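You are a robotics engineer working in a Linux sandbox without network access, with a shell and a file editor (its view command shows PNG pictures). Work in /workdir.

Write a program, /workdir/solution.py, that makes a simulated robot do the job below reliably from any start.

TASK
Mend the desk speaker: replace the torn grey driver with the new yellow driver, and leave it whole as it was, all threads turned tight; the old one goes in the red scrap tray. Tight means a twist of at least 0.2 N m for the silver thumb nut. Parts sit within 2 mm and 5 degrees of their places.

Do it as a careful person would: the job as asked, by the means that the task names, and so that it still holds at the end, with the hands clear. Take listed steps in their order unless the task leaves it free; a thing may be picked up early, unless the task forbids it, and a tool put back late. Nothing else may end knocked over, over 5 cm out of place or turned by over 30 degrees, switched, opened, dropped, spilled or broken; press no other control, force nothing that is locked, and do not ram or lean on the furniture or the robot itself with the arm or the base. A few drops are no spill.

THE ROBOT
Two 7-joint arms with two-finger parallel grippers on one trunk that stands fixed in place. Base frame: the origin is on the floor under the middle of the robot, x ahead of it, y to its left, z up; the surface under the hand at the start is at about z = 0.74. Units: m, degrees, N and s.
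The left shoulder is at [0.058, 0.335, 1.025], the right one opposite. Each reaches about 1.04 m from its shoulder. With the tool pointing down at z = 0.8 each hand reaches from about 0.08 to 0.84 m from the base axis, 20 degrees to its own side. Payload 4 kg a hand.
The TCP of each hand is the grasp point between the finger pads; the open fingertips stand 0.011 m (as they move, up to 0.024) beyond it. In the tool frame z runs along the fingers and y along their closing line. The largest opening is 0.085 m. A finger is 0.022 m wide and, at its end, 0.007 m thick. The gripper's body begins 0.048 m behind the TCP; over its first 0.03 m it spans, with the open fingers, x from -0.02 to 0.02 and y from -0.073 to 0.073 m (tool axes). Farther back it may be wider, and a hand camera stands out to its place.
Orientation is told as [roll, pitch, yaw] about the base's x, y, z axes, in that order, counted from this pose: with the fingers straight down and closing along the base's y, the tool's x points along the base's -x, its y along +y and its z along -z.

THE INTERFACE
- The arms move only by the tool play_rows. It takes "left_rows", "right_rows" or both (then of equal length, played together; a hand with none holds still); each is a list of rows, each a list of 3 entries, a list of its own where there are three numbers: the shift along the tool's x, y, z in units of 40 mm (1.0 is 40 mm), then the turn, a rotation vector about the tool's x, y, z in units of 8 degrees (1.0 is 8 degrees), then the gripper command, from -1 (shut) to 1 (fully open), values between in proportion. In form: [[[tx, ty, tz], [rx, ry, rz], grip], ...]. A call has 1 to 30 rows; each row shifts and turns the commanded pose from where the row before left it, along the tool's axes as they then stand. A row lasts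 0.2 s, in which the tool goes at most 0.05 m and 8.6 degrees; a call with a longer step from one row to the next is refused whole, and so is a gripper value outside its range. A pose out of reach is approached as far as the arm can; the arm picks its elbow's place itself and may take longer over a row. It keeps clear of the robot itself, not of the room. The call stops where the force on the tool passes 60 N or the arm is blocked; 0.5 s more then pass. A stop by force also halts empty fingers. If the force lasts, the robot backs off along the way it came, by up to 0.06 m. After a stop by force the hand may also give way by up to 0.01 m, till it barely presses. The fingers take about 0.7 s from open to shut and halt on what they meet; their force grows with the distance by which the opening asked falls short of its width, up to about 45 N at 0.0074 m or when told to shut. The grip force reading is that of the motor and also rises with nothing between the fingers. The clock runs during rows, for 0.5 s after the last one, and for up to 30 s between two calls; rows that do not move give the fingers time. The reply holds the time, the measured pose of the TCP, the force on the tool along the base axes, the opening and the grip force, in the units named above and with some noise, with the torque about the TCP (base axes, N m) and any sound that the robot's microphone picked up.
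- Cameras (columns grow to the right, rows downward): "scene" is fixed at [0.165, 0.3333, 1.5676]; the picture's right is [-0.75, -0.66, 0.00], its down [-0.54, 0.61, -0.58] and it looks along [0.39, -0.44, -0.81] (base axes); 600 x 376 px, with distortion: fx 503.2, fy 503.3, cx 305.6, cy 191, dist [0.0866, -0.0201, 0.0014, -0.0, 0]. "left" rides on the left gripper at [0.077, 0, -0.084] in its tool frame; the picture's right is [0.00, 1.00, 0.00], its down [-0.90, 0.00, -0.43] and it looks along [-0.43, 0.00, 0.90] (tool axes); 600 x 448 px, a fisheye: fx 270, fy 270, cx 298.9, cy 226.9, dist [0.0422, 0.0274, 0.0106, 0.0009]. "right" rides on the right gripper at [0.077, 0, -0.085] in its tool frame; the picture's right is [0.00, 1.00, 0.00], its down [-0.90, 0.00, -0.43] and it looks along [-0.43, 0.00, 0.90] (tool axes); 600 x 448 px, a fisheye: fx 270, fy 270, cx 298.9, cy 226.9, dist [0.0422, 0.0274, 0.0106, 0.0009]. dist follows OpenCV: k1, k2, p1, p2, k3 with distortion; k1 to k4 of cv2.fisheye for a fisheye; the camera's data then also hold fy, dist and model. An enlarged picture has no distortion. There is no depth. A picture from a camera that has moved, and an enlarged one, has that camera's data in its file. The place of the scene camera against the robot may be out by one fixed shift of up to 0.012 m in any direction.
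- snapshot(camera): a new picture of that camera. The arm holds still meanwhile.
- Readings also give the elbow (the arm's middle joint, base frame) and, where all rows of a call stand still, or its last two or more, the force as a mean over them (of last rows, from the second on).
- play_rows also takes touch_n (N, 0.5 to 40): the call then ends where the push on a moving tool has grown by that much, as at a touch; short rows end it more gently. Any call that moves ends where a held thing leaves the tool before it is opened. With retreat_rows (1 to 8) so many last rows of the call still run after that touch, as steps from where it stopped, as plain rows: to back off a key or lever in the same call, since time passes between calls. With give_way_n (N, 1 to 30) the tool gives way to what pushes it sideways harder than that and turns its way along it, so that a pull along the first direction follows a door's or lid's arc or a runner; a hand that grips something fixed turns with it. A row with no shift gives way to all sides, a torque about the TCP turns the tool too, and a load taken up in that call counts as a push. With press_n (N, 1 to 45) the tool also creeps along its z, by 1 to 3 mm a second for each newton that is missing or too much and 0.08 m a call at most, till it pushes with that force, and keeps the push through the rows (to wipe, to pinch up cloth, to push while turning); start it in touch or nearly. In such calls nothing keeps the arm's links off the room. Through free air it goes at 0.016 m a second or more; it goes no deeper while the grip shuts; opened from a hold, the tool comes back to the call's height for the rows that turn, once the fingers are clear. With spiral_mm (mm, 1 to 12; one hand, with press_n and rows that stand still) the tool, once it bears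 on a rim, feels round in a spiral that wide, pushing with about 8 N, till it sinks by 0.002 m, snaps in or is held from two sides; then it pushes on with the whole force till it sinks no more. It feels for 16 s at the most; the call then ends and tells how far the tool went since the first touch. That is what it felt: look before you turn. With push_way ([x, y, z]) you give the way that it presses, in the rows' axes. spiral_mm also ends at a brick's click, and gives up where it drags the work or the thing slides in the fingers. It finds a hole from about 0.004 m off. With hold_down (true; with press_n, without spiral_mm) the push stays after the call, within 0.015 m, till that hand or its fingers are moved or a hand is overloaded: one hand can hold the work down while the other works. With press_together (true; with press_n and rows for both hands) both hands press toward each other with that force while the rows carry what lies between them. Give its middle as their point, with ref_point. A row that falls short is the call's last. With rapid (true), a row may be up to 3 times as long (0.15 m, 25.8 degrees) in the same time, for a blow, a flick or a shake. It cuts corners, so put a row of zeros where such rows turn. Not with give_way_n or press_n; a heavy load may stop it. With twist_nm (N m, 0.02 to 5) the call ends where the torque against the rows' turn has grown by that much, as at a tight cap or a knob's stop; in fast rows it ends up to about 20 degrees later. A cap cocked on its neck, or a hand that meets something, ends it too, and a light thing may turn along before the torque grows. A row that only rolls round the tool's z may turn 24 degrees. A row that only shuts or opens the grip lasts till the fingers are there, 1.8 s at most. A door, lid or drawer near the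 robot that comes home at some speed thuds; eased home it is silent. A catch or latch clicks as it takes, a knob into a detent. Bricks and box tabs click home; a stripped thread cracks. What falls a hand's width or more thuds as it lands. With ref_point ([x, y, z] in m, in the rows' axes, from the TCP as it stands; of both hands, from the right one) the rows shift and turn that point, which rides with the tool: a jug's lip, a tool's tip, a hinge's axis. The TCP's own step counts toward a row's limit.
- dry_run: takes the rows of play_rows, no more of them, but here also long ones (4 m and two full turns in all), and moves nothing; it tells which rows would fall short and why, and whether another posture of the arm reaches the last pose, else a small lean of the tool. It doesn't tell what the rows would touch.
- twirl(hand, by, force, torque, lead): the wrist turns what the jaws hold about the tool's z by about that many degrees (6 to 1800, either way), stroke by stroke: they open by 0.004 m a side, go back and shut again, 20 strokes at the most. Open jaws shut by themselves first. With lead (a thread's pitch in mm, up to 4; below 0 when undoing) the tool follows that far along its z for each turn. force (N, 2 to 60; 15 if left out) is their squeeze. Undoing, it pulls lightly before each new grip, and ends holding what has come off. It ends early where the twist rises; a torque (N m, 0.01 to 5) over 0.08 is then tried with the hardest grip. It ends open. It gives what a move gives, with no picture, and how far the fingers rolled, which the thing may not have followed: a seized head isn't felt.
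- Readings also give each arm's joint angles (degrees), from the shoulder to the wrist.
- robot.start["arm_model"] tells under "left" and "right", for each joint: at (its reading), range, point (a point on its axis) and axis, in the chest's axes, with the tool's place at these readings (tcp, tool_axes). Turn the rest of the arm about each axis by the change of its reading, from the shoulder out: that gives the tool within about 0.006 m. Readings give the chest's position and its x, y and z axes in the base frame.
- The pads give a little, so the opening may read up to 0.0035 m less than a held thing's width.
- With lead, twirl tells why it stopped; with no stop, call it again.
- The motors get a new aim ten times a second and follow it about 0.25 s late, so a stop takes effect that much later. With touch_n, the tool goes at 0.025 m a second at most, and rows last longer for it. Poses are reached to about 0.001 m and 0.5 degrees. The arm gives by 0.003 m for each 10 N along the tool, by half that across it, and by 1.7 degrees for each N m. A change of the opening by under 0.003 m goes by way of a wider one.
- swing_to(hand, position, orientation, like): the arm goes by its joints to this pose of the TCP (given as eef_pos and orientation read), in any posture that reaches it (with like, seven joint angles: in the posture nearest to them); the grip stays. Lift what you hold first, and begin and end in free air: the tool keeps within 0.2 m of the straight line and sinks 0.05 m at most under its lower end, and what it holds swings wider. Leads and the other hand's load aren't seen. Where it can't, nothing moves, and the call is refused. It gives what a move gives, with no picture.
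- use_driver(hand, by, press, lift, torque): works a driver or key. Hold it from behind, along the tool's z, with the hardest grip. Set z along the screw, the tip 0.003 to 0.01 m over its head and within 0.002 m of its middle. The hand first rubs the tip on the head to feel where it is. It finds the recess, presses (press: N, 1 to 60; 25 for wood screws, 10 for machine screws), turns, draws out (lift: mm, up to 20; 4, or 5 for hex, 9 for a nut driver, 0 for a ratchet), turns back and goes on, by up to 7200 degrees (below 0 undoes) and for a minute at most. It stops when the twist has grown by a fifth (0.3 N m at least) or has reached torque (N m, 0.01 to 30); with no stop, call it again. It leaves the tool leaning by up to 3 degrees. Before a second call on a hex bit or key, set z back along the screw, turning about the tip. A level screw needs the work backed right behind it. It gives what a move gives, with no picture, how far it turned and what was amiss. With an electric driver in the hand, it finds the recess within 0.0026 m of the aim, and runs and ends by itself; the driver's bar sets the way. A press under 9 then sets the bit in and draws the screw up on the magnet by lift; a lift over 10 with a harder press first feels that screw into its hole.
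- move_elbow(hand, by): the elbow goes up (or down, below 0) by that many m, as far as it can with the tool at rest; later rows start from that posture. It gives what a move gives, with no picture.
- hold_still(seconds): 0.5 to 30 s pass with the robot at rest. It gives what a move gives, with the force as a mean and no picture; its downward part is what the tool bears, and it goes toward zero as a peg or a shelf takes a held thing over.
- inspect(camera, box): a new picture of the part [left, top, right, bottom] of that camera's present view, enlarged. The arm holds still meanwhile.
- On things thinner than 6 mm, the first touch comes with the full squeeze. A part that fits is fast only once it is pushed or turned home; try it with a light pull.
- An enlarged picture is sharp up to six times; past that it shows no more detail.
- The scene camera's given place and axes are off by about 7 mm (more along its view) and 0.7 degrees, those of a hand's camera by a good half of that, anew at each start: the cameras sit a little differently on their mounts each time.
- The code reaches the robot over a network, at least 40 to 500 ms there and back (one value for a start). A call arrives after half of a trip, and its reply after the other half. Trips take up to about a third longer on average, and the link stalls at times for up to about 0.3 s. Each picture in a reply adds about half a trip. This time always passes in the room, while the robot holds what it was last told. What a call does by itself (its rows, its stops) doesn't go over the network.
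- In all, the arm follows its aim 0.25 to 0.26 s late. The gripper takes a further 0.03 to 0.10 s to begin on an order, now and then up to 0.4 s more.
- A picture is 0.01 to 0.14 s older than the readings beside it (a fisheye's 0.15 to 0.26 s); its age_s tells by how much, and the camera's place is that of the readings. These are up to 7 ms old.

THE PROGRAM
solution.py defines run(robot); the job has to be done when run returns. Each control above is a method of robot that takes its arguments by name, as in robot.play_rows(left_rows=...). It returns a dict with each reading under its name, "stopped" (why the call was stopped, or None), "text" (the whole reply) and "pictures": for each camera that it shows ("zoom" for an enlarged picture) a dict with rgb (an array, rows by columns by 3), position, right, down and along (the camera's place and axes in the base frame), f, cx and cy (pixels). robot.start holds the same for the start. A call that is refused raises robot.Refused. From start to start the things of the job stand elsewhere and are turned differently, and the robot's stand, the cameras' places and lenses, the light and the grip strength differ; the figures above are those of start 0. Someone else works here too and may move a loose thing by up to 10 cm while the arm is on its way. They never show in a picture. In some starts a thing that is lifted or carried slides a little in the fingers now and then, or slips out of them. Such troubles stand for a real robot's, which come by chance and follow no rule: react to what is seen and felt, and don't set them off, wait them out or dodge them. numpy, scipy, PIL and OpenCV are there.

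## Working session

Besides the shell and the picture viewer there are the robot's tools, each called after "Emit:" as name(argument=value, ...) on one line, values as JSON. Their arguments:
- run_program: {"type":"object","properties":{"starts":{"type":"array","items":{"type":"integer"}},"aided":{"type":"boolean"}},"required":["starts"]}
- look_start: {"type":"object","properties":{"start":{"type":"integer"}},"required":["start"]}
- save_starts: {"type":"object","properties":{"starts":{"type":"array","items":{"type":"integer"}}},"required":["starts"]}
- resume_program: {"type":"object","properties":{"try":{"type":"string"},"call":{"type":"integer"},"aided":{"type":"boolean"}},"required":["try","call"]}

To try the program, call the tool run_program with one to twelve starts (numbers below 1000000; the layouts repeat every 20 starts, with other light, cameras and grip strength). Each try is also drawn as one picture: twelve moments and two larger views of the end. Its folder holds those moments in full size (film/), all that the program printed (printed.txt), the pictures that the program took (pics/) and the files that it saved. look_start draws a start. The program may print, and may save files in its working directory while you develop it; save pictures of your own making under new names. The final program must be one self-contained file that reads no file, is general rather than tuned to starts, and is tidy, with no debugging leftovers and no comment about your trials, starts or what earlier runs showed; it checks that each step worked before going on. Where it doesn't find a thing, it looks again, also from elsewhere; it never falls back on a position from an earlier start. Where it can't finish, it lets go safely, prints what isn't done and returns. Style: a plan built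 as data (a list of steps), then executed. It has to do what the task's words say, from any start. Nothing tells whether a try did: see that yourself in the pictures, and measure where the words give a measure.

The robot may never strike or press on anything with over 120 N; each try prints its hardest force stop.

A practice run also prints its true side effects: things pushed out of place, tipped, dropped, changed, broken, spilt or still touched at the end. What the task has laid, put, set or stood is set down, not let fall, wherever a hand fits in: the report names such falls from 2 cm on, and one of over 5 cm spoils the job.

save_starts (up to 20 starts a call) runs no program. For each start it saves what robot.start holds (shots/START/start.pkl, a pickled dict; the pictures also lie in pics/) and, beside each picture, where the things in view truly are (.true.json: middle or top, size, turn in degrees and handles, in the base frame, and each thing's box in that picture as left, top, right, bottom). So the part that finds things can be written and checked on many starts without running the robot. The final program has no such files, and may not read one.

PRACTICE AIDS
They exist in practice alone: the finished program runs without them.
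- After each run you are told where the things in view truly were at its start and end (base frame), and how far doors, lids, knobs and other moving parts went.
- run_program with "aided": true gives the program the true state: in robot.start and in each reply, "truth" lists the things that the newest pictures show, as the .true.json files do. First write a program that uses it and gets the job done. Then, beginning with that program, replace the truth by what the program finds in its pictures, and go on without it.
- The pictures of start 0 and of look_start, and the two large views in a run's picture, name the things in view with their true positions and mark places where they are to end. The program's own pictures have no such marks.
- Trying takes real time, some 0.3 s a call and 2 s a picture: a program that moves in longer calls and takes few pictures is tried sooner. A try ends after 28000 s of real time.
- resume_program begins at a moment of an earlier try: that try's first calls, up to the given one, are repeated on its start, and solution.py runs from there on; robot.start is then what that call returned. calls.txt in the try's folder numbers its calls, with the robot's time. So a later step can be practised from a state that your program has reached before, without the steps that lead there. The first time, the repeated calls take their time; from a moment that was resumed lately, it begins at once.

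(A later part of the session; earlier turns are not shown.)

Emit:
run_program(starts=[235,11,214,7], aided=true)

```text
start 235: the program ran to its end; ended at 788 s after 361 calls; force stops 0; side effects: none; picture: runs/047_start235/film.png
truly, at the start (base frame, m): wooden speaker cabinet middle [0.47, -0.215, 0.796], turned -107.0 degrees; new yellow driver middle [0.494, -0.365, 0.758], turned -103.0 degrees; black clamp plate middle [0.477, -0.192, 0.82], turned -107.0 degrees; silver grille middle [0.477, -0.192, 0.826], turned -107.0 degrees; red rubber washer middle [0.491, -0.147, 0.835], turned -107.0 degrees; red rubber washer middle [0.463, -0.237, 0.835], turned -107.0 degrees; silver thumb nut middle [0.491, -0.147, 0.847], turned -107.0 degrees; silver thumb nut middle [0.463, -0.237, 0.847], turned -107.0 degrees; torn grey driver middle [0.477, -0.192, 0.8], turned -107.0 degrees; scrap top [0.455, 0.035, 0.744], turned 58.0 degrees; red scrap tray middle [0.455, 0.035, 0.755], turned 58.0 degrees; press plate middle [0.495, 0.315, 0.757], turned -90.0 degrees; desk speaker leaflet middle [0.681, -0.14, 0.873], turned -92.0 degrees; red silicone pad middle [0.325, 0.305, 0.744], turned 0.0 degrees
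truly, at the end (base frame, m): wooden speaker cabinet middle [0.47, -0.21, 0.796], turned -107.0 degrees; new yellow driver middle [0.476, -0.187, 0.8], turned -106.0 degrees; black clamp plate middle [0.476, -0.188, 0.82], turned -107.0 degrees; silver grille middle [0.477, -0.188, 0.826], turned -107.0 degrees; red rubber washer middle [0.491, -0.143, 0.835], turned -107.0 degrees; red rubber washer middle [0.463, -0.233, 0.835], turned -82.0 degrees; silver thumb nut middle [0.491, -0.142, 0.847], turned -4.0 degrees; silver thumb nut middle [0.463, -0.232, 0.847], turned 137.0 degrees; torn grey driver middle [0.455, 0.035, 0.762], turned -102.0 degrees; scrap top [0.455, 0.035, 0.744], turned 58.0 degrees; desk speaker leaflet middle [0.681, -0.14, 0.873], turned -92.0 degrees; yellow buffer middle [0.342, 0.45, 0.746], turned -90.0 degrees; black thumb nut middle [0.282, 0.439, 0.747], turned -90.0 degrees; red scrap tray middle [0.455, 0.035, 0.755], turned 58.0 degrees; yellow buffer middle [0.342, 0.505, 0.746], turned -90.0 degrees; black thumb nut middle [0.282, 0.501, 0.747], turned -90.0 degrees
788 The speaker is mended.

start 11: the program ran to its end; ended at 830 s after 380 calls; force stops 0; side effects: none; picture: runs/047_start11/film.png
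truly, at the start (base frame, m): wooden speaker cabinet middle [0.393, -0.134, 0.796], turned -140.0 degrees; new yellow driver middle [0.374, -0.346, 0.758], turned -113.0 degrees; black clamp plate middle [0.412, -0.118, 0.82], turned -140.0 degrees; silver grille middle [0.412, -0.118, 0.826], turned -140.0 degrees; red rubber washer middle [0.447, -0.088, 0.835], turned -140.0 degrees; red rubber washer middle [0.376, -0.149, 0.835], turned -140.0 degrees; silver thumb nut middle [0.447, -0.088, 0.847], turned -140.0 degrees; silver thumb nut middle [0.376, -0.149, 0.847], turned -140.0 degrees; torn grey driver middle [0.412, -0.118, 0.8], turned -140.0 degrees; scrap top [0.51, 0.105, 0.744], turned -90.0 degrees; red scrap tray middle [0.51, 0.105, 0.755], turned -90.0 degrees; desk speaker leaflet middle [0.681, -0.184, 0.873], turned -87.0 degrees; press plate middle [0.495, 0.315, 0.757], turned -90.0 degrees; red silicone pad middle [0.325, 0.305, 0.744], turned 0.0 degrees
truly, at the end (base frame, m): wooden speaker cabinet middle [0.392, -0.133, 0.796], turned -139.0 degrees; new yellow driver middle [0.41, -0.117, 0.8], turned -60.0 degrees; black clamp plate middle [0.41, -0.118, 0.82], turned -139.0 degrees; silver grille middle [0.409, -0.118, 0.826], turned -139.0 degrees; red rubber washer middle [0.445, -0.088, 0.835], turned -138.0 degrees; red rubber washer middle [0.374, -0.148, 0.835], turned -131.0 degrees; silver thumb nut middle [0.446, -0.087, 0.847], turned -54.0 degrees; silver thumb nut middle [0.374, -0.148, 0.847], turned -48.0 degrees; torn grey driver middle [0.511, 0.105, 0.762], turned -146.0 degrees; scrap top [0.51, 0.105, 0.744], turned -90.0 degrees; desk speaker leaflet middle [0.681, -0.184, 0.873], turned -87.0 degrees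; yellow buffer middle [0.342, 0.45, 0.746], turned -90.0 degrees; black thumb nut middle [0.282, 0.439, 0.747], turned -90.0 degrees; yellow buffer middle [0.342, 0.505, 0.746], turned -90.0 degrees; black thumb nut middle [0.282, 0.501, 0.747], turned -90.0 degrees; red silicone pad middle [0.325, 0.305, 0.744], turned 0.0 degrees
453 start nut inner nut: the inner nut isn't where it was seen
830 The speaker is mended.

start 214: the program ran to its end; ended at 902 s after 377 calls; force stops 0; side effects: none; picture: runs/047_start214/film.png
truly, at the start (base frame, m): wooden speaker cabinet middle [0.403, -0.348, 0.796], turned -68.0 degrees; new yellow driver middle [0.453, -0.466, 0.758], turned -91.0 degrees; black clamp plate middle [0.394, -0.325, 0.82], turned -68.0 degrees; silver grille middle [0.394, -0.325, 0.826], turned -68.0 degrees; red rubber washer middle [0.377, -0.282, 0.835], turned -68.0 degrees; red rubber washer middle [0.412, -0.369, 0.835], turned -68.0 degrees; silver thumb nut middle [0.377, -0.282, 0.847], turned -68.0 degrees; silver thumb nut middle [0.412, -0.369, 0.847], turned -68.0 degrees; torn grey driver middle [0.394, -0.325, 0.8], turned -68.0 degrees; scrap top [0.419, -0.073, 0.744], turned 180.0 degrees; red scrap tray middle [0.419, -0.073, 0.755], turned 180.0 degrees; red silicone pad middle [0.325, 0.205, 0.744], turned 0.0 degrees; desk speaker leaflet middle [0.646, -0.244, 0.873], turned -78.0 degrees; press plate middle [0.495, 0.215, 0.757], turned -90.0 degrees
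truly, at the end (base frame, m): wooden speaker cabinet middle [0.398, -0.351, 0.796], turned -66.0 degrees; new yellow driver middle [0.389, -0.329, 0.8], turned -91.0 degrees; black clamp plate middle [0.389, -0.329, 0.82], turned -66.0 degrees; silver grille middle [0.389, -0.329, 0.826], turned -66.0 degrees; red rubber washer middle [0.37, -0.286, 0.835], turned -98.0 degrees; red rubber washer middle [0.408, -0.372, 0.835], turned -74.0 degrees; silver thumb nut middle [0.37, -0.285, 0.847], turned 12.0 degrees; silver thumb nut middle [0.407, -0.372, 0.847], turned 57.0 degrees; torn grey driver middle [0.419, -0.076, 0.762], turned -136.0 degrees; scrap top [0.419, -0.073, 0.744], turned 180.0 degrees; yellow buffer middle [0.342, 0.405, 0.746], turned -90.0 degrees; black thumb nut middle [0.282, 0.401, 0.747], turned -90.0 degrees; yellow buffer middle [0.342, 0.35, 0.746], turned -90.0 degrees; black thumb nut middle [0.282, 0.339, 0.747], turned -90.0 degrees; desk speaker leaflet middle [0.646, -0.244, 0.873], turned -78.0 degrees; red scrap tray middle [0.419, -0.073, 0.755], turned 180.0 degrees
902 The speaker is mended.

start 7: the program ran to its end; ended at 895 s after 385 calls; force stops 0; side effects: none; picture: runs/047_start7/film.png
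truly, at the start (base frame, m): wooden speaker cabinet middle [0.409, -0.09, 0.796], turned -100.0 degrees; new yellow driver middle [0.48, -0.182, 0.758], turned -77.0 degrees; black clamp plate middle [0.413, -0.066, 0.82], turned -100.0 degrees; silver grille middle [0.413, -0.066, 0.826], turned -100.0 degrees; red rubber washer middle [0.422, -0.02, 0.835], turned -100.0 degrees; red rubber washer middle [0.405, -0.113, 0.835], turned -100.0 degrees; silver thumb nut middle [0.422, -0.02, 0.847], turned -100.0 degrees; silver thumb nut middle [0.405, -0.113, 0.847], turned -100.0 degrees; torn grey driver middle [0.413, -0.066, 0.8], turned -100.0 degrees; scrap top [0.431, 0.127, 0.744], turned 103.0 degrees; red scrap tray middle [0.431, 0.127, 0.755], turned 103.0 degrees; desk speaker leaflet middle [0.686, -0.084, 0.873], turned -101.0 degrees
truly, at the end (base frame, m): wooden speaker cabinet middle [0.408, -0.09, 0.796], turned -102.0 degrees; new yellow driver middle [0.412, -0.067, 0.8], turned -169.0 degrees; black clamp plate middle [0.413, -0.067, 0.82], turned -102.0 degrees; silver grille middle [0.412, -0.066, 0.826], turned -102.0 degrees; red rubber washer middle [0.423, -0.02, 0.835], turned -102.0 degrees; red rubber washer middle [0.403, -0.113, 0.835], turned -84.0 degrees; silver thumb nut middle [0.422, -0.02, 0.847], turned 120.0 degrees; silver thumb nut middle [0.403, -0.112, 0.847], turned 79.0 degrees; torn grey driver middle [0.43, 0.128, 0.762], turned -100.0 degrees; scrap top [0.431, 0.127, 0.744], turned 103.0 degrees; red scrap tray middle [0.431, 0.127, 0.755], turned 103.0 degrees; red silicone pad middle [0.375, 0.455, 0.744], turned 0.0 degrees; desk speaker leaflet middle [0.686, -0.084, 0.873], turned -101.0 degrees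; black thumb nut middle [0.332, 0.589, 0.747], turned -90.0 degrees; yellow buffer middle [0.392, 0.6, 0.746], turned -90.0 degrees; press plate middle [0.545, 0.465, 0.757], turned -90.0 degrees
446 install inner washer: the inner washer isn't where it was seen
895 The speaker is mended.
```

```bash
cd /workdir; for s in 11 7; do echo "=== $s"; grep -n "##" runs/047_start$s/log.txt; n=$(grep -n "isn't where" runs/047_start$s/log.txt | head -1 | cut -d: -f1); sed -n "$((n-6)),$((n+48))p" runs/047_start$s/log.txt | grep -v "view \|travel" | cut -c1-190; done; for s in 235 11 214 7; do echo $s $(grep " tighten" runs/047_start$s/log.txt | grep -v == | sed 's/.* T \([-0-9.]*\) .*/\1/' | tr '\n' ' '); done
```

```text
=== 11
286:## start nut inner nut: the inner nut isn't where it was seen
491:## The speaker is mended.
      fit 211_above_seat cabinet [  0.3922  -0.1333   0.74     0.       0.     222.9464] moved [0.4 0.3 0. ] share 0.95 err [ 0.2 -0.3] z 0.74 yaw -137.0 tilt 0
      fit 211_above_seat washer [  0.4452  -0.0843   0.831    0.       0.     222.9464] moved [1.  0.6 0. ] share 0.94 err [1.2 0.7] z 0.831 yaw -135.0 tilt 0
== start nut inner nut sim 449 real 731
      search thumb nut []
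## start nut inner nut: the inner nut isn't where it was seen
214 free_hand   454.3 [ 0.5172 -0.1584  0.8062] y-229 e [0.1 0.  0.1] [0. 0. 0.] F [-0.5, 0.4, -0.9] T 0.0 g 0.0512 0.1 j7 -55.1 el -0.1854  
      search cabinet [([0.393, -0.133], 1.0), ([0.342, -0.262], 0.34)]
      fit 216_vantages cabinet [  0.392   -0.1321   0.74     0.       0.     222.9367] moved [-1.   0.5  0. ] share 0.92 err [-0.   0.9] z 0.74 yaw -137.0 tilt 0
      strays [[0.532, -0.105], [0.674, 0.057]]
      RECOG 219_examine thumb nut 0.86 [ 0.5233 -0.1089  0.74    0.      0.      0.    ] TRUE [0.523, -0.109, 0.747] -125.0 0 0.5s
      RECOG 220_examine thumb nut 0.85 [ 0.5231 -0.1092  0.74    0.      0.      0.    ] TRUE [0.523, -0.109, 0.747] -125.0 0 0.8s
      RECOG 221_examine thumb nut 0.37  0.8s
      RECOG 222_examine thumb nut 0.41 [  0.5343   0.1262   0.757    0.     -90.     354.    ] 0.3s
      RECOG 223_examine thumb nut 0.48 [  0.3914  -0.1692   0.844    0.     -90.     312.    ] 1.3s
      RECOG 224_examine thumb nut 0.44 [  0.4181  -0.0561   0.823    0.     -90.     120.    ] 1.1s
      strays [[0.527, -0.101], [0.695, 0.087]]
      RECOG 227_examine thumb nut 0.59 [ 0.5231 -0.1092  0.74    0.      0.      0.    ] TRUE [0.523, -0.109, 0.747] -125.0 0 0.2s
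      RECOG 228_examine thumb nut 0.28  0.2s
      RECOG 229_examine thumb nut 0.15  0.1s
      RECOG 230_examine thumb nut 0.87 [ 0.5233 -0.1089  0.74    0.      0.      0.    ] TRUE [0.523, -0.109, 0.747] -125.0 0 0.3s
232 come_at     477.1 [ 0.5316 -0.123   0.9094] y-240 e [-0.   0.1  0.6] [-0.   0.1  0.1] F [0.2, 0.3, 0.1] T 0.01 g 0.0389 0.0 j7 -46.6 el -0.1305  
233 come_at     483.8 [ 0.528  -0.1163  0.7649] y-240 e [ 0.7 -0.1 -0.7] [-0.2  0.1  0. ] F [0.0, 0.0, 0.4] T 0.02 g 0.0389 0.1 j7 -37.4 el -0.099  
234 lift        485.0 [ 0.5284 -0.1159  0.7657] y-240 e [0.9 0.3 0.3] [0.  0.  0.1] F [0.7, 0.2, 1.3] T -0.05 g 0.0259 46.1 j7 -37.3 el -0.099  
236 set_down    493.1 [ 0.4501 -0.2196  0.7657] y-230 e [-0.   0.1 16.1] [ 0.   0.1 -0.2] F [-0.8, -0.7, -0.1] T 0.01 g 0.0252 45.8 j7 -13.3 el -0.1613 STOP  the force on the tool changed by
237 let_go      494.5 [ 0.4495 -0.2198  0.7856] y-230 e [-0.6 -0.2 -0.1] [-0.1  0.1  0. ] F [-0.3, -0.1, -0.5] T -0.02 g 0.0382 0.1 j7 -15.3 el -0.1602  
      search thumb nut [([0.446, -0.215], 0.92)]
      fit 239_above_lying thumb nut [ 0.4446 -0.2133  0.74    0.      0.      0.    ] moved [-0.9  1.8  0. ] share 0.92 err [ 0.6 -0.3] z 0.74 yaw -127.0 tilt 0
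240 lower_over  499.8 [ 0.4443 -0.2135  0.7842] y-227 e [-0.3 -0.2  0.6] [ 0.1 -0.2 -0. ] F [0.1, 0.1, 0.0] T -0.01 g 0.0392 0.1 j7 -21.3 el -0.128  
241 lower_over  501.3 [ 0.4446 -0.2128  0.7658] y-227 e [-0.   0.5  0.2] [-0.  -0.3 -0.1] F [-0.8, 0.1, 0.3] T 0.01 g 0.0392 0.0 j7 -19.5 el -0.1287  
242 lift        502.5 [ 0.4445 -0.2127  0.7658] y-227 e [-0.1  0.4  0.1] [-0.  -0.2 -0.1] F [0.3, 0.1, 0.2] T 0.03 g 0.0254 45.9 j7 -19.5 el -0.1287  
      fit 244_insert thumb nut [  0.3761  -0.1454   0.8614   0.       0.     -99.449 ] moved [0.5 1.  0. ] share 0.50 err [0.1 0.6] z 0.861 yaw 6.0 tilt 1
=== 7
247:## install inner washer: the inner washer isn't where it was seen
488:## The speaker is mended.
      fit 189_above_seat cabinet [  0.4079  -0.0908   0.74     0.       0.     262.6146] moved [-0.1  0.3  0. ] share 1.00 err [-0.1  0.2] z 0.74 yaw -97.0 tilt 0
      fit 189_above_seat grille [  0.4115  -0.0665   0.822    0.       0.     262.721 ] moved [0.5 0.5 0. ] share 0.86 err [-0.5 -0.5] z 0.822 yaw -97.0 tilt 0
== install inner washer sim 442 real 721
      search washer [([0.51, -0.273], 0.36), ([0.453, -0.266], 0.35)]
## install inner washer: the inner washer isn't where it was seen
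192 free_hand   447.6 [ 0.4808 -0.2808  0.8027] y-278 e [0.1 0.1 0.2] [0. 0. 0.] F [-0.9, -0.4, 0.2] T -0.03 g 0.046 0.1 j7 -70.3 el -0.1901  
      search cabinet [([0.407, -0.091], 1.0), ([0.485, -0.166], 0.42), ([0.365, -0.217], 0.4)]
      fit 194_vantages cabinet [  0.4079  -0.0899   0.74     0.       0.     262.8303] moved [0.5 1.  0. ] share 0.95 err [-0.1  1.1] z 0.74 yaw -97.0 tilt 0
      strays [[0.414, -0.322]]
      RECOG 197_examine washer 0.00  0.3s
      RECOG 198_examine washer 0.86 [ 0.4107 -0.3202  0.74    0.      0.      0.    ] TRUE [0.413, -0.321, 0.742] -74.0 0 0.4s
      RECOG 199_examine washer 0.34  0.2s
      RECOG 200_examine washer 0.46 [  0.3752   0.0107   0.82     0.     -90.     162.    ] 0.2s
      strays [[0.413, -0.321]]
      RECOG 203_examine washer 0.68 [ 0.4122 -0.3217  0.74    0.      0.      0.    ] TRUE [0.413, -0.321, 0.742] -74.0 0 0.1s
205 come_at     467.9 [ 0.4123 -0.3213  0.8956] y-275 e [ 0.6 -0.3 -0.3] [-0.2 -0.2 -0.1] F [0.5, -0.2, 0.9] T -0.03 g 0.0337 0.2 j7 -69.7 el -0.2195  
206 come_at     474.2 [ 0.4114 -0.3202  0.7631] y-275 e [-0.   0.7 -1.7] [-0.2 -0.1 -0.1] F [0.0, 0.2, 0.7] T -0.02 g 0.0337 0.5 j7 -50.2 el -0.2172  
207 lift        475.6 [ 0.4115 -0.3201  0.7644] y-275 e [0.1 0.6 0.1] [-0.1 -0.1 -0.1] F [-0.3, -1.0, 3.1] T -0.01 g 0.0183 38.5 j7 -50.4 el -0.2172  
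209 set_down    482.4 [ 0.371  -0.2298  0.7664] y-280 e [ 0.4  0.4 17.1] [0.1 0.2 0.1] F [-0.2, 0.5, 0.7] T 0.0 g 0.0183 38.9 j7 -67.9 el -0.1608 STOP  the force on the tool changed by as mu
210 let_go      484.0 [ 0.3706 -0.2307  0.788 ] y-280 e [-0.4 -0.9  1.6] [-0.1 -0.2 -0.1] F [0.8, 0.3, -0.1] T 0.0 g 0.0316 0.1 j7 -72.2 el -0.162  
      search washer [([0.37, -0.232], 1.0), ([0.399, -0.222], 0.35), ([0.341, -0.216], 0.35)]
      fit 212_above_lying washer [ 0.3706 -0.2309  0.74    0.      0.      0.    ] moved [0.8 1.6 0. ] share 1.00 err [-0.4  0.1] z 0.74 yaw -78.0 tilt 0
213 lower_over  488.9 [ 0.3698 -0.2314  0.7792] y-277 e [-0.8 -0.5  0.4] [-0.  -0.2  0. ] F [0.3, -0.4, -0.2] T -0.05 g 0.0327 0.0 j7 -68.1 el -0.1663  
214 lower_over  490.2 [ 0.3702 -0.2302  0.7656] y-277 e [-0.4  0.7  0.3] [-0.  -0.2  0. ] F [-0.2, -0.7, 0.8] T 0.01 g 0.0327 0.0 j7 -65.7 el -0.17  
215 lift        491.6 [ 0.3703 -0.2303  0.7655] y-277 e [-0.2  0.4  0.1] [-0.  -0.1  0. ] F [0.7, 0.3, 0.3] T 0.01 g 0.0187 39.3 j7 -65.6 el -0.1688  
      fit 217_insert washer [   0.4064   -0.1105    0.8597    0.        0.     -277.1697] moved [-0.2  1.   0. ] share 0.48 err [-0.6  0.5] z 0.86 yaw -79.0 tilt 0
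      fit 217_insert cabinet [  0.4079  -0.0908   0.74     0.       0.     262.5762] moved [ 0.  -0.9  0. ] share 1.00 err [-0.1  0.2] z 0.74 yaw -97.0 tilt 0
218 insert      496.3 [ 0.4059 -0.114   0.8789] y-277 e [ 0.6  0.2 -1.4] [ 0.   0.2 -0.2] F [0.1, -0.5, -0.9] T -0.01 g 0.0187 38.6 j7 -99.1 el -0.129  
219 insert      498.5 [ 0.4049 -0.1142  0.8555] y-277 e [-0.4 -0.   3.2] [0.1 0.1 0.4] F [-1.2, 0.3, 3.4] T -0.01 g 0.0187 39.0 j7 -96.5 el -0.122  
220 let_go      500.2 [ 0.4054 -0.1143  0.8743] y-277 e [ 0.2 -0.1  1. ] [-0.  -0.2  0.4] F [0.0, -0.7, -1.3] T 0.02 g 0.0317 0.1 j7 -98.6 el -0.1273  
      fit 222_above_seat cabinet [  0.4081  -0.0909   0.74     0.       0.     262.6252] moved [ 0.1 -0.1  0. ] share 1.00 err [0.1 0.1] z 0.74 yaw -97.0 tilt 0
      fit 222_above_seat washer [  0.4043  -0.1145   0.831    0.       0.     262.6252] moved [-0.8 -0.8  0. ] share 0.77 err [-0.7 -0.5] z 0.831 yaw -79.0 tilt 0
== install outer washer sim 502 real 790
235 0.03 0.02 0.05 0.07 0.12 0.1 0.18 0.2 0.21 0.29 0.35 0.21 0.29 0.17 0.23 0.09 0.02 0.15 0.25 0.34 0.0 0.09 0.09 0.14 0.12 0.13 0.24 0.13 -0.05 0.05 0.2 0.22 0.33 0.33 -0.02
11 -0.03 0.02 0.07 0.12 -0.01 0.11 0.11 0.15 0.21 0.21 0.27 0.31 0.35 0.32 -0.01 0.09 0.12 0.15 0.13 0.18 0.24 0.19 0.19 0.21 0.22 0.29 0.11 0.16 0.02 0.21 0.23 0.35 0.34 -0.05
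214 0.03 0.04 -0.01 0.11 0.04 0.15 0.11 0.13 0.27 0.19 0.25 0.22 0.18 0.11 0.16 0.05 0.28 0.31 0.23 0.4 0.19 0.1 0.01 0.13 0.1 0.08 -0.03 0.09 0.16 0.19 0.22 0.16 0.26 0.28 0.27 0.16 0.24 0.13 0.11 0.18 0.27 0.22 0.18 0.15 0.16 -0.01
7 0.05 0.05 0.06 0.06 0.05 0.02 0.0 0.13 0.12 0.16 0.21 0.18 0.17 0.25 0.3 0.35 0.18 0.18 0.15 0.03 0.23 0.37 0.01 0.15 0.1 0.14 0.2 0.11 0.18 0.2 0.26 0.27 0.35 0.24 0.26 0.03 0.02 0.17 0.28 0.22 0.22 0.31 0.14 0.1 0.16 0.0
```

```bash
cd /workdir; n=$(grep -n "== tighten outer" runs/047_start214/log.txt | cut -d: -f1); sed -n "$n,\$p" runs/047_start214/log.txt | cut -c1-175
```

```text
== tighten outer nut sim 796 real 1287
309 travel      798.4 [ 0.3691 -0.2856  0.8964] y-121 e [-0.9  0.   0.4] [ 0.2 -0.1  0.2] F [0.9, -0.6, 0.0] T 0.0 g 0.0386 0.1 j7 7.1 el -0.4969  
      view 310_above_seat lens [0.8 0.4 0. ]
      fit 310_above_seat cabinet [  0.3981  -0.3509   0.74     0.       0.     293.5569] moved [-0.6 -0.3  0. ] share 0.94 err [ 0.1 -0.9] z 0.74 yaw -67.0 tilt 0
311 lower_over  799.9 [ 0.3685 -0.2843  0.8835] y-121 e [-1.3  1.5 -0.7] [0.1 0.  0.2] F [1.9, -0.1, 1.0] T 0.0 g 0.0386 0.0 j7 5.4 el -0.4979  
312 lower_over  801.5 [ 0.3694 -0.2859  0.8664] y-121 e [-0.4 -0.1  0.2] [ 0.2 -0.   0.2] F [1.0, 0.8, 0.6] T 0.01 g 0.0386 0.0 j7 2.6 el -0.4961  
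313 grip_nut    802.8 [ 0.3695 -0.286   0.8667] y-121 e [-0.2 -0.2  0.4] [ 0.1 -0.1  0.1] F [-0.6, -0.7, 1.4] T 0.01 g 0.0255 8.9 j7 2.6 el -0.4961  
314 stroke      806.2 [ 0.3694 -0.2854  0.865 ] y-272 e [-0.2  0.5 -0.7] [ 0.3 -0.3 69.1] F [-1.0, 1.2, 0.0] T -0.06 g 0.0255 10.1 j7 -73.4 el -0.2315 STOP  the torque grew by
315 grip_nut    810.6 [ 0.3693 -0.2857  0.8663] y-121 e [-0.5  0.1  0.7] [-0.1  0.1  0.2] F [-2.1, 1.2, 0.9] T 0.0 g 0.0255 41.0 j7 1.1 el -0.5024  
316 lean_on     812.3 [ 0.3693 -0.2856  0.8663] y-121 e [-0.4  0.2  6.6] [-0.1 -0.   0.1] F [-3.8, -1.2, 16.5] T -0.03 g 0.0255 41.3 j7 1.0 el -0.4999  
317 tighten     813.7 [ 0.3694 -0.2856  0.8662] y-126 e [-0.3  0.2  6.5] [-0.3  0.1  0.1] F [-6.1, -1.4, 17.3] T 0.03 g 0.0255 41.0 j7 -2.8 el -0.4958  
318 tighten     815.1 [ 0.3695 -0.2855  0.8662] y-131 e [-0.2  0.3  6.5] [-0.3  0.1  0.4] F [-3.4, -0.5, 17.1] T 0.04 g 0.0255 40.9 j7 -6.3 el -0.4881  
319 tighten     816.6 [ 0.3695 -0.2855  0.8662] y-136 e [-0.2  0.3  6.5] [-0.4  0.1  0.3] F [-3.5, -1.3, 17.4] T -0.01 g 0.0255 40.1 j7 -10.2 el -0.4787  
320 tighten     818.0 [ 0.3695 -0.2855  0.8661] y-141 e [-0.2  0.3  6.4] [-0.4 -0.   0.3] F [-4.5, -0.7, 16.3] T 0.11 g 0.0255 40.5 j7 -13.8 el -0.4766  
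321 tighten     819.4 [ 0.3696 -0.2855  0.8661] y-146 e [-0.1  0.3  6.4] [-0.4  0.1  0.4] F [-4.3, 0.4, 17.5] T 0.04 g 0.0255 40.9 j7 -18.3 el -0.4737  
322 tighten     820.9 [ 0.3696 -0.2855  0.8659] y-151 e [-0.1  0.3  6.2] [-0.3  0.1  0.4] F [-5.5, 0.1, 17.6] T 0.15 g 0.0255 40.7 j7 -21.9 el -0.471  
323 tighten     822.3 [ 0.3697 -0.2854  0.8659] y-156 e [0.  0.4 6.2] [-0.4  0.1  0.6] F [-3.3, -0.4, 16.5] T 0.11 g 0.0255 40.8 j7 -25.6 el -0.4656  
324 tighten     823.7 [ 0.3695 -0.2853  0.8659] y-161 e [-0.2  0.5  6.2] [-0.2 -0.3  0.3] F [-3.0, -1.2, 17.4] T 0.13 g 0.0255 40.5 j7 -29.6 el -0.4594  
325 tighten     825.1 [ 0.3697 -0.2853  0.8657] y-166 e [0.  0.5 6. ] [-0.3 -0.1  0.6] F [-4.0, -0.9, 16.1] T 0.27 g 0.0255 41.2 j7 -33.0 el -0.4541  
326 tighten     826.6 [ 0.3698 -0.2852  0.8656] y-171 e [0.1 0.6 5.9] [-0.5 -0.1  0.7] F [-4.2, -1.2, 16.7] T 0.19 g 0.0255 41.4 j7 -36.8 el -0.448  
327 tighten     828.0 [ 0.3699 -0.2856  0.865 ] y-176 e [0.2 0.2 5.3] [-0.1 -0.2  0.8] F [-3.8, -0.9, 14.9] T 0.25 g 0.0256 41.3 j7 -40.1 el -0.4444  
328 tighten     829.5 [ 0.3703 -0.2854  0.8642] y-181 e [0.6 0.4 4.5] [-0.2 -0.3  0.5] F [-3.2, -0.5, 13.8] T 0.22 g 0.0256 40.8 j7 -44.2 el -0.4391  
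329 tighten     830.9 [ 0.3707 -0.2855  0.8637] y-186 e [1.  0.3 4. ] [-0.3 -0.2  0.6] F [-2.5, -0.7, 11.3] T 0.18 g 0.0262 40.8 j7 -49.1 el -0.4398  
330 tighten     832.3 [ 0.3711 -0.2856  0.8632] y-191 e [1.4 0.2 3.5] [-0.4 -0.2  0.3] F [-0.2, -2.2, 10.2] T 0.11 g 0.0262 40.4 j7 -53.2 el -0.4324  
331 tighten     833.7 [ 0.371  -0.2858  0.8628] y-196 e [ 1.3 -0.   3.1] [-0.2 -0.2  0.2] F [-0.7, -0.5, 6.9] T 0.16 g 0.0257 40.5 j7 -56.7 el -0.4281  
332 tighten     835.2 [ 0.3708 -0.2861  0.8624] y-201 e [ 1.1 -0.3  2.7] [-0.1 -0.2  0.2] F [0.8, -1.2, 5.0] T 0.05 g 0.0252 40.8 j7 -60.4 el -0.42  
333 tighten     836.6 [ 0.3705 -0.2861  0.8622] y-206 e [ 0.8 -0.3  2.5] [ 0.2 -0.1  0.5] F [0.4, -0.5, 5.5] T 0.28 g 0.0252 40.9 j7 -63.5 el -0.4188  
334 tighten     838.0 [ 0.3706 -0.2861  0.8621] y-211 e [ 0.9 -0.3  2.4] [-0.2 -0.1  0.8] F [-0.7, -2.1, 5.7] T 0.31 g 0.0252 40.7 j7 -67.6 el -0.4134  
335 tighten     839.5 [ 0.3703 -0.2861  0.862 ] y-216 e [ 0.6 -0.3  2.3] [-0.3 -0.2  0.7] F [-0.5, -2.2, 6.2] T 0.23 g 0.0252 41.5 j7 -71.4 el -0.4084  
336 tighten     840.9 [ 0.3704 -0.2862  0.8619] y-221 e [ 0.7 -0.4  2.2] [0.  0.  0.6] F [-0.6, -1.5, 5.0] T 0.4 g 0.0256 40.4 j7 -74.9 el -0.4058  
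337 tighten     842.3 [ 0.3703 -0.2862  0.8616] y-226 e [ 0.6 -0.4  1.9] [-0.1 -0.2  0.8] F [0.6, -1.1, 2.2] T 0.19 g 0.0256 41.0 j7 -78.9 el -0.4011  
338 tighten     843.7 [ 0.3699 -0.2858  0.8613] y-231 e [ 0.2 -0.   1.6] [-0.3 -0.1  0.3] F [0.4, -0.9, 3.5] T 0.1 g 0.0256 40.7 j7 -84.6 el -0.4005  
339 lean_on     845.0 [ 0.3697 -0.2858  0.8613] y-231 e [ 0.  -0.  -1.4] [-0.1  0.   0.3] F [3.3, -1.6, 0.8] T 0.1 g 0.0256 41.3 j7 -84.4 el -0.3995  
340 tighten     846.2 [ 0.3695 -0.2857  0.8625] y-231 e [-0.2  0.1 -0.2] [-0.1 -0.1  0.2] F [1.1, 0.2, -0.1] T 0.01 g 0.0343 0.0 j7 -84.2 el -0.3996  
== tighten inner nut sim 846 real 1395
341 travel      850.0 [ 0.4055 -0.3724  0.8952] y-136 e [-1.8 -0.4 -0.8] [-0.1  0.1  0.1] F [-0.3, 0.0, -0.5] T -0.01 g 0.0396 0.1 j7 -2.0 el -0.5834  
      view 342_above_seat lens [ 1.1 -0.1  0.1]
      fit 342_above_seat cabinet [  0.3976  -0.3506   0.74     0.       0.     293.6781] moved [-0.6  0.3  0. ] share 0.94 err [-0.4  0.4] z 0.74 yaw -66.0 tilt 0
343 lower_over  851.5 [ 0.4066 -0.3715  0.8832] y-136 e [-0.2  0.1 -0.6] [-0.1  0.1  0.1] F [1.2, 0.3, -0.4] T 0.02 g 0.0396 0.0 j7 -3.1 el -0.5844  
344 lower_over  853.1 [ 0.4078 -0.3721  0.8668] y-136 e [ 1.  -0.5  1. ] [-0.1  0.1  0.1] F [0.0, -0.4, -0.1] T -0.04 g 0.0396 0.1 j7 -4.4 el -0.5858  
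345 grip_nut    854.4 [ 0.4072 -0.3714  0.8669] y-136 e [0.1 0.4 0.8] [-0.   0.2  0.1] F [-1.8, 2.5, 0.1] T 0.02 g 0.026 10.8 j7 -4.5 el -0.5858  
346 stroke      855.5 [ 0.4063 -0.3721  0.8663] y-138 e [-0.8 -0.4  0.7] [  -0.6   -0.2 -142.1] F [-0.7, 0.1, -0.5] T -0.04 g 0.026 12.5 j7 -5.8 el -0.5831 STOP  the torque gr
347 grip_nut    856.7 [ 0.4064 -0.372   0.8663] y-138 e [0.1 0.1 0. ] [-0.1  0.1 -0. ] F [-2.2, -2.1, 0.6] T 0.02 g 0.026 39.0 j7 -5.8 el -0.5831  
348 lean_on     858.3 [ 0.4064 -0.3721  0.8663] y-138 e [ 0.1 -0.   6. ] [-0.1  0.4 -0. ] F [-6.0, -4.5, 13.8] T 0.01 g 0.026 39.1 j7 -5.7 el -0.5797  
349 tighten     859.7 [ 0.4063 -0.3719  0.8662] y-143 e [-0.   0.2  5.9] [-0.  -0.1  0.7] F [-3.9, -3.6, 12.5] T 0.13 g 0.026 38.9 j7 -9.3 el -0.5761  
350 tighten     861.2 [ 0.4066 -0.3717  0.8659] y-148 e [0.3 0.4 5.6] [ 0.1 -0.2  0.5] F [-4.0, -2.5, 10.6] T 0.1 g 0.026 38.9 j7 -13.4 el -0.5747  
351 tighten     862.6 [ 0.4075 -0.3713  0.8656] y-153 e [1.2 0.8 5.3] [ 0.2 -0.1  0.3] F [-2.0, -2.5, 10.1] T 0.08 g 0.0255 38.3 j7 -17.4 el -0.5643  
352 tighten     864.0 [ 0.4078 -0.3712  0.865 ] y-158 e [1.5 0.9 4.7] [ 0.2 -0.   0.3] F [-3.4, -1.3, 8.5] T -0.03 g 0.0255 36.4 j7 -22.1 el -0.5636  
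353 tighten     865.5 [ 0.4082 -0.3711  0.8645] y-163 e [1.9 1.  4.2] [ 0.  -0.1  0.6] F [-0.7, -0.7, 6.3] T 0.09 g 0.0252 35.3 j7 -25.9 el -0.5576  
354 tighten     866.9 [ 0.4083 -0.3712  0.8643] y-168 e [2.  0.9 4. ] [ 0.2 -0.2  0.5] F [-1.5, 0.4, 7.7] T 0.16 g 0.0252 35.4 j7 -29.7 el -0.5557  
355 tighten     868.4 [ 0.4083 -0.3713  0.8643] y-173 e [2.  0.8 4. ] [ 0.2 -0.3  0.7] F [-1.8, 0.1, 7.1] T 0.19 g 0.0252 35.4 j7 -33.5 el -0.5474  
356 tighten     869.8 [ 0.4084 -0.3714  0.8642] y-178 e [2.1 0.7 3.9] [ 0.3 -0.3  0.7] F [-1.7, 0.1, 7.2] T 0.22 g 0.0252 35.4 j7 -37.2 el -0.5409  
357 tighten     871.2 [ 0.4084 -0.3715  0.8641] y-183 e [2.1 0.6 3.8] [ 0.3 -0.2  0.6] F [0.3, -2.1, 7.2] T 0.16 g 0.0252 36.5 j7 -41.8 el -0.5387  
358 tighten     872.6 [ 0.4083 -0.3716  0.864 ] y-188 e [2.  0.5 3.7] [ 0.2 -0.4  0.7] F [-1.1, -2.1, 7.2] T 0.26 g 0.0252 36.4 j7 -45.7 el -0.5321  
359 tighten     874.1 [ 0.4085 -0.3717  0.8639] y-193 e [2.2 0.4 3.6] [ 0.  -0.3  0.6] F [-2.3, -3.4, 9.4] T 0.28 g 0.0252 36.1 j7 -49.7 el -0.5266  
360 tighten     875.5 [ 0.4086 -0.3718  0.8637] y-198 e [2.3 0.3 3.4] [ 0.  -0.2  0.6] F [-1.3, -2.6, 6.8] T 0.27 g 0.0255 36.1 j7 -53.5 el -0.5211  
361 tighten     877.0 [ 0.4087 -0.372   0.8633] y-203 e [2.4 0.1 3. ] [0.2 0.1 0.8] F [-1.7, -3.3, 7.3] T 0.16 g 0.0255 36.9 j7 -56.8 el -0.5154  
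362 tighten     878.4 [ 0.4087 -0.3722  0.863 ] y-208 e [ 2.4 -0.1  2.7] [-0.2 -0.1  0.4] F [-0.1, -4.2, 4.8] T 0.24 g 0.0258 37.6 j7 -62.1 el -0.5081  
363 tighten     879.8 [ 0.4082 -0.3721  0.8627] y-213 e [ 1.9 -0.   2.4] [ 0.2 -0.   0.4] F [-0.2, -4.0, 4.5] T 0.13 g 0.0255 37.7 j7 -65.3 el -0.5065  
364 tighten     881.2 [ 0.4084 -0.3725  0.8624] y-218 e [ 2.1 -0.4  2.1] [ 0.  -0.3  0.4] F [-0.4, -2.3, 3.8] T 0.11 g 0.0255 36.2 j7 -69.3 el -0.5021  
365 tighten     882.7 [ 0.4081 -0.3724  0.8622] y-223 e [ 1.8 -0.3  1.9] [ 0.1 -0.2  0.6] F [0.3, -2.7, 4.0] T 0.18 g 0.0251 35.4 j7 -72.9 el -0.4954  
366 tighten     884.1 [ 0.4077 -0.372   0.862 ] y-228 e [1.4 0.1 1.7] [ 0.1 -0.1  0.5] F [-2.3, -2.2, 5.2] T 0.27 g 0.0251 35.8 j7 -77.6 el -0.4929  
367 tighten     885.5 [ 0.4076 -0.372   0.8619] y-233 e [1.3 0.1 1.6] [0.3 0.1 0.7] F [-1.1, -2.3, 4.6] T 0.22 g 0.0261 36.0 j7 -80.8 el -0.4871  
368 tighten     887.0 [ 0.4072 -0.3713  0.8616] y-238 e [0.9 0.8 1.3] [ 0.2 -0.1  0.5] F [-1.8, -0.9, 4.2] T 0.18 g 0.0261 37.2 j7 -85.0 el -0.4822  
369 tighten     888.4 [ 0.4071 -0.3712  0.8614] y-243 e [0.8 0.9 1.1] [ 0.3 -0.2  0.5] F [-1.2, 2.0, 4.4] T 0.15 g 0.0261 37.7 j7 -88.7 el -0.477  
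370 tighten     889.8 [ 0.4072 -0.3714  0.8612] y-248 e [0.9 0.7 0.9] [ 0.2 -0.1  0.3] F [0.5, -0.5, 4.3] T 0.16 g 0.0257 37.2 j7 -92.7 el -0.4725  
371 lean_on     891.8 [ 0.407  -0.3709  0.8621] y-248 e [ 0.7  1.2 -1.2] [ 0.1 -0.1  0.1] F [-0.6, -0.4, -3.7] T 0.04 g 0.0257 37.1 j7 -92.8 el -0.4677  
372 tighten     894.8 [ 0.4074 -0.3718  0.8593] y-248 e [ 1.1  0.3 -4. ] [ 0.1 -0.1  0.1] F [0.1, 0.6, -0.1] T -0.01 g 0.0346 0.0 j7 -92.9 el -0.4742  
== check inner nut sim 895 real 1500
373 travel      896.6 [ 0.408  -0.3709  0.8977] y-248 e [1.2 0.7 1.7] [ 0.2 -0.1 -0. ] F [-0.2, 0.0, 0.1] T -0.02 g 0.0346 0.0 j7 -87.9 el -0.4635  
      view 374_above_seat lens [ 1.   0.6 -0.1]
      fit 374_above_seat cabinet [  0.3978  -0.3506   0.74     0.       0.     293.5811] moved [ 0.2 -0.   0. ] share 1.00 err [-0.2  0.4] z 0.74 yaw -66.0 tilt 0
      fit 374_above_seat thumb nut [  0.4069  -0.3717   0.84     0.       0.     293.5811] moved [-0.1  0.   0. ] share 0.75 err [-0.1  0.3] z 0.84 yaw 57.0 tilt 0
== check outer nut sim 897 real 1503
375 travel      899.1 [ 0.3694 -0.2854  0.8979] y-248 e [-0.   0.1  1.9] [ 0.2 -0.1 -0. ] F [0.5, 0.4, 0.2] T 0.02 g 0.0346 0.0 j7 -100.9 el -0.4172  
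      view 376_above_seat lens [ 1.1  0.5 -0.1]
      fit 376_above_seat cabinet [  0.398   -0.3508   0.74     0.       0.     293.5936] moved [ 0.1 -0.2  0. ] share 0.82 err [-0.   0.2] z 0.74 yaw -66.0 tilt 0
      fit 376_above_seat thumb nut [  0.3695  -0.2861   0.84     0.       0.     293.5936] moved [ 0.  -0.4  0. ] share 0.73 err [-0.5 -1.1] z 0.84 yaw 12.0 tilt 0
== withdraw sim 899 real 1505
377 travel      901.9 [ 0.369  -0.2845  1.0417] y-248 e [-0.4  1.   1.7] [ 0.2 -0.1 -0. ] F [-0.9, -0.2, 1.1] T 0.03 g 0.0346 0.0 j7 -82.0 el -0.3643  
## The speaker is mended.
```

```bash
cd /workdir; for f in runs/0{27,31,32,35,37}*/log.txt; do grep -q " tighten  " $f && echo $(echo $f | cut -d/ -f2) $(grep " tighten\|== tighten" $f | sed 's/^== tighten.*/|/; s/.* T \([-0-9.]*\) .*/\1/' | tr '\n' ' ' | sed 's/0\././g'); done | cut -c1-260; head -40 dev/exp014.py dev/exp012.py | cut -c1-200
```

```text
027_start0 | .05 .02 -.01 .04 .06 .07 .1 .13 .19 .18 .16 .23 .26 .21 .31 .43 .43 .02 | .1 .1 .2 .2 .09 .18 .18 .25 .21 .35 .21 .31 .32 -.03
027_start11 | .06 .06 .07 .09 .03 .04 .09 .11 .14 .08 .22 .23 .24 .32 .4 .0 | .04 .12 .09 .09 .15 .11 .1 .24 .11 .17 .24 .3 .23 .38 .27 .29 .01 .01 .04 .35 .01
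027_start4 | .09 .03 .0 .06 .06 .07 .06 .11 .19 .15 .19 .27 .24 .23 .4 .33 -.04 | .13 .11 .12 .15 .19 .24 .15 .21 .34 .27 .27 .11 .13 -.02 .11 .23 .33 -.01
027_start5 | .05 .06 .09 .08 .16 .07 .01 .13 .1 .23 .18 .22 .17 .36 .37 -.01 | .01 .07 .06 .14 .16 .1 .14 .15 .15 .2 .17 .24 .29 .3 .25 .23 .12 .04 .06 .2 .15 .35 -.03
027_start6 | .06 .13 .17 .14 .17 .21 .25 .25 .35 .23 .18 .22 .11 .13 .24 .4 .0 | .12 .15 .13 .18 .14 .21 .21 .21 .31 .41 .17 .15 .07 .0 .17 .26 .21 .18 .13 .08 .09 .17 .01
027_start7 | .07 .06 .01 .03 .13 .11 .18 .15 .21 .23 .25 .16 .08 .11 .17 .24 .23 .35 .3 .2 .14 .03 -.01 | .14 .06 .11 .16 .25 .17 .2 .28 .18 .31 .33 .13 .18 .19 .01 .19 .25 .22 .26 .17 .13 -.05 .01
027_start9 | .07 .07 .07 .1 .1 .09 .14 .17 .23 .26 .27 .28 .23 .26 .16 .11 .12 .2 .28 .48 .2 .26 .01 | .09 .1 .12 .12 .09 .17 .11 .24 .16 .2 .2 .28 .31 .11 .28 .1 .02 .19 .18 .36 .29 .2 .02
031_start1 | .08 .06 .08 .08 .07 .11 .1 .21 .21 .19 .24 .29 .31 .27 .19 .22 -.06 .11 .34 .39 -.02 | .09 .22 .23 .18 .12 .17 .22 .25 .25 .32 .18 .11 .08 .11 .25 .41 .03
031_start12 | .14 .07 .07 .07 .09 .2 .21 .21 .24 .26 .32 .27 .18 .11 .05 .11 .28 .36 .0 | .15 .08 .07 .25 .17 .26 .27 .25 .26 .16 .15 .07 .31 .34 .28 .28 .21 .05 .09 .29 .34 .02
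031_start14 | .03 .08 .02 .1 .1 .14 .14 .22 .2 .32 .32 .02 | .08 .11 .07 .17 .14 .18 .04 .12 -.03 .17 .13 .31 .33 .24 .31 .36 .04
031_start15 | .02 .04 .06 .02 .11 .12 .15 .13 .04 .15 .02 .19 .24 .16 .27 .27 .34 .34 -.03 | .12 .2 .15 .19 .22 .26 .18 .26 .02 -.01 .07 .2 .34 .32 .0
031_start17 | .01 .02 .05 .07 .09 .11 .06 .12 .14 .19 .18 .26 .32 .31 .28 .15 .11 .07 .16 .45 .01 | .08 .14 .09 .18 .16 .14 .06 .0 .08 .15 .23 .22 .2 .24 .26 .18 .17 .0 .21 .35 .24 .18 .0
031_start2 | .01 .03 .0 .05 .07 .1 .2 .11 .22 .22 .23 .32 .27 .25 .2 .16 .02 .18 .27 .35 .03 | .13 .09 .07 .03 .19 .21 .17 .22 .2 .19 .17 .23 .35 .35 -.02
031_start3 | .01 .02 .07 .07 .03 .08 .12 .02 .03 .1 .15 .17 .26 .18 .26 .2 .34 .33 .01 | .13 .14 .12 .16 .0 .03 .07 .16 .11 .13 .24 .19 .28 .22 .27 .22 .09 -.01 .15 .3 .32 .19 .02
==> dev/exp014.py <==
def run(robot):
    robot=Spy(robot); h=Hand(robot,'right'); h.yaw=h.measured_yaw()
    l=Hand(robot,'left'); l.measured_yaw=lambda:l.read('orientation')[2]; l.play(l.line([.33,.42],1.08))
    _TRUTH[0]=robot.start['truth']; h.view(None,'start')
    cab=true_of('cabinet'); c=np.array(cab['centre'][:2]); yaw=cab['yaw']; d=heading(yaw)
    nut=true_of('silver thumb',c+.03*d); print(cab,nut)
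    y=nearest(yaw+90,bearing(c)-245,180); z=nut['centre'][2]-.007+.002+fingertip(.026)
    h.opening=.042
    h.play(h.line(z=1.0)+h.line(nut['centre'],1.0,y)+h.line(z=z+.04)+h.wait(2)); h.view(None,'above')
    h.play(h.line(z=z,step=.005),touch_n=6); h.play(h.wait(1,0)+h.wait(2),trust=0)
    for k in range(3):
        h.play(h.line(z=h.aim[2]+.02,step=.005)+h.wait(3)); h.view(None,'lift'); print(true_of('cabinet'),true_of('yellow driver'))
    p=h.aim[:2].copy()
    h.play(h.line(p+(-.04*d if cab['tilt'] else [-.02,-.13]),step=.01)+h.wait(3)); h.view(None,'aside'); print(true_of('cabinet'),true_of('yellow driver'))
    h.play(h.line(z=.86,step=.005),touch_n=6); h.play(h.wait(1,.04)+h.line(z=1.0)+h.line(c,yaw=-180+bearing(c))+h.wait(3)); h.view(None,'end'); print(true_of('cabinet'),true_of('yellow driver'))

==> dev/exp012.py <==
CAB=np.vstack([oblong(.2,.11,.01,.072,np.nan),circle(.017,.0725,centre=(.071,.012))])
P={'nut':('silver thumb',.026,.014,.002,np.vstack([circle(.013,.014),circle(.0033,.014,count=16)])),'wash':('washer',.02,.009,.0015,circle(.01,.009)),
   'grille':('grille',.057,.009,.002,np.vstack([oblong(.122,.058,.015,.009,.009),circle(.0037,.009,None,(.047,0),count=16),circle(.0037,.009,None,(-.047,0),count=16)])),'plate':('clamp',.06,.004,-.000
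   'new':('yellow driver',.056,.036,.0308,circle(.028,.036,np.nan)),'old':('grey driver',.056,.036,.0308,circle(.028,.036,np.nan))}
BOX=(150,80,450,380)
def run(robot):
    robot=Spy(robot); h=Hand(robot,'right'); h.yaw=h.measured_yaw()
    cab=np.array([.516,-.056,.74,0,0,-92.]); c=cab[:2].copy(); n=bearing(c)-180; V=[]
    cab=np.array([.5168,-.0573,.74,0,0,-92.26]); m=np.array([0.0012,0.0015,-0.0093,0.2412,-0.4395,0.2428])
    S=dict(cab=cab)
    def at(d): return S['cab'][:2]+d*heading(S['cab'][5])
    def relook(tag):
        v=h.view(BOX,tag); S['cab'],_,s=fit([v],CAB,S['cab'],[.003,.003,0,0,0,1.5],m,reaches=(.003,.0015,.001)); print('   cab',S['cab'],round(s,2),true_of('cabinet')['centre']); return v
    def pick(key,xy,z0,yaw,lean=0,usefit=True):
        name,w,ht,up,o=P[key]; zg=z0+up+fingertip(w); h.opening=w+.013
        h.play(h.line(z=max(.90,h.aim[2]))+h.line(xy,max(.90,zg+.05),yaw,lean)+h.line(z=zg+ht-up+.028)+h.wait(3),tag='above'); v=h.view(BOX,'table_'+key)
        t=true_of(name,np.array(xy)); p0=np.array([*t['centre'][:2],z0,0,0,nearest(t['yaw'],yaw,180) if key in('grille','plate') else yaw])
        p,_,s=fit([v],o,p0,[.005,.005,0,0,0,3 if key in('grille','plate') else 0],m); print('   part',p,s,t['centre'],t['yaw'],t['tilt'])
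        if not usefit: p=p0
        h.play(h.line(p[:2],h.aim[2]-.012,p[5])+h.line(z=zg,step=.005),touch_n=6,tag='down')
        h.play(h.wait(1,0),trust=0,tag='grip'); h.view(BOX,'grip_'+key)
        S['off']=((p[:3]-h.position)@h.tool)[0]; print('   off',S['off'])
        return up+fingertip(w)
    def setdown(key,xy,z0,yaw,drop):
        h.play(h.line(z=.93 if key=='old' else .90,step=.02)+h.line(xy,yaw=yaw,lean=0)+h.line(z=z0+drop+.008),tag='over')
        h.play(h.line(z=z0+drop-.005,step=.003),touch_n=3,tag='set')
        h.play(h.wait(1,P[key][1]+.012)+h.line(z=.90),tag='free')
    def insert(key,d,seat,yaw,drop,off=(0,0),release=True):
        name=P[key][0]; top=.852
        h.play(h.line(z=top+.008+drop,step=.03)+h.line(at(d),yaw=yaw,lean=0)+h.wait(3),tag='hover'); relook('hover_'+key); t=true_of(name,h.position); print('   held',t['centre'],t['yaw'],t['tilt'])
        if key in('grille','plate'): yaw=nearest(S['cab'][5],yaw,180)
        h.play(h.line(at(d)+off,top+.003+drop if key!='new' else .818+drop,yaw)+h.wait(1),trust=.7,tag='fine')
        h.play(h.line(at(d)+off,step=.004)+h.line(z=seat+drop-.004,step=.004),touch_n=8,tag='insert'); print('   bottom at',h.position[2]-drop)
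        if release:
            h.play(h.wait(1,P[key][1]+.012)+h.line(z=.90)+h.wait(2),tag='free'); relook('put_'+key); t=true_of(name,h.position); print('   put',t['centre'],t['yaw'],t['tilt'])
    def said(): 
        t=h.reply['text']; print('      >',t[t.find('hardest at'):][15:].replace('\n',' | '))
    def trial(key,d,yaw,drop,off,method,depth):
        print('==',key,off,method); top=.852
        h.play(h.line(z=top+.010+drop,step=.03)+h.line(at(d),yaw=yaw,lean=0)+h.wait(3),tag='hover'); relook('hover_'+key); t=true_of(P[key][0],h.position); print('   held',np.round(((np.array(t['centrgrep: runs/032*/log.txt: No such file or directory
```

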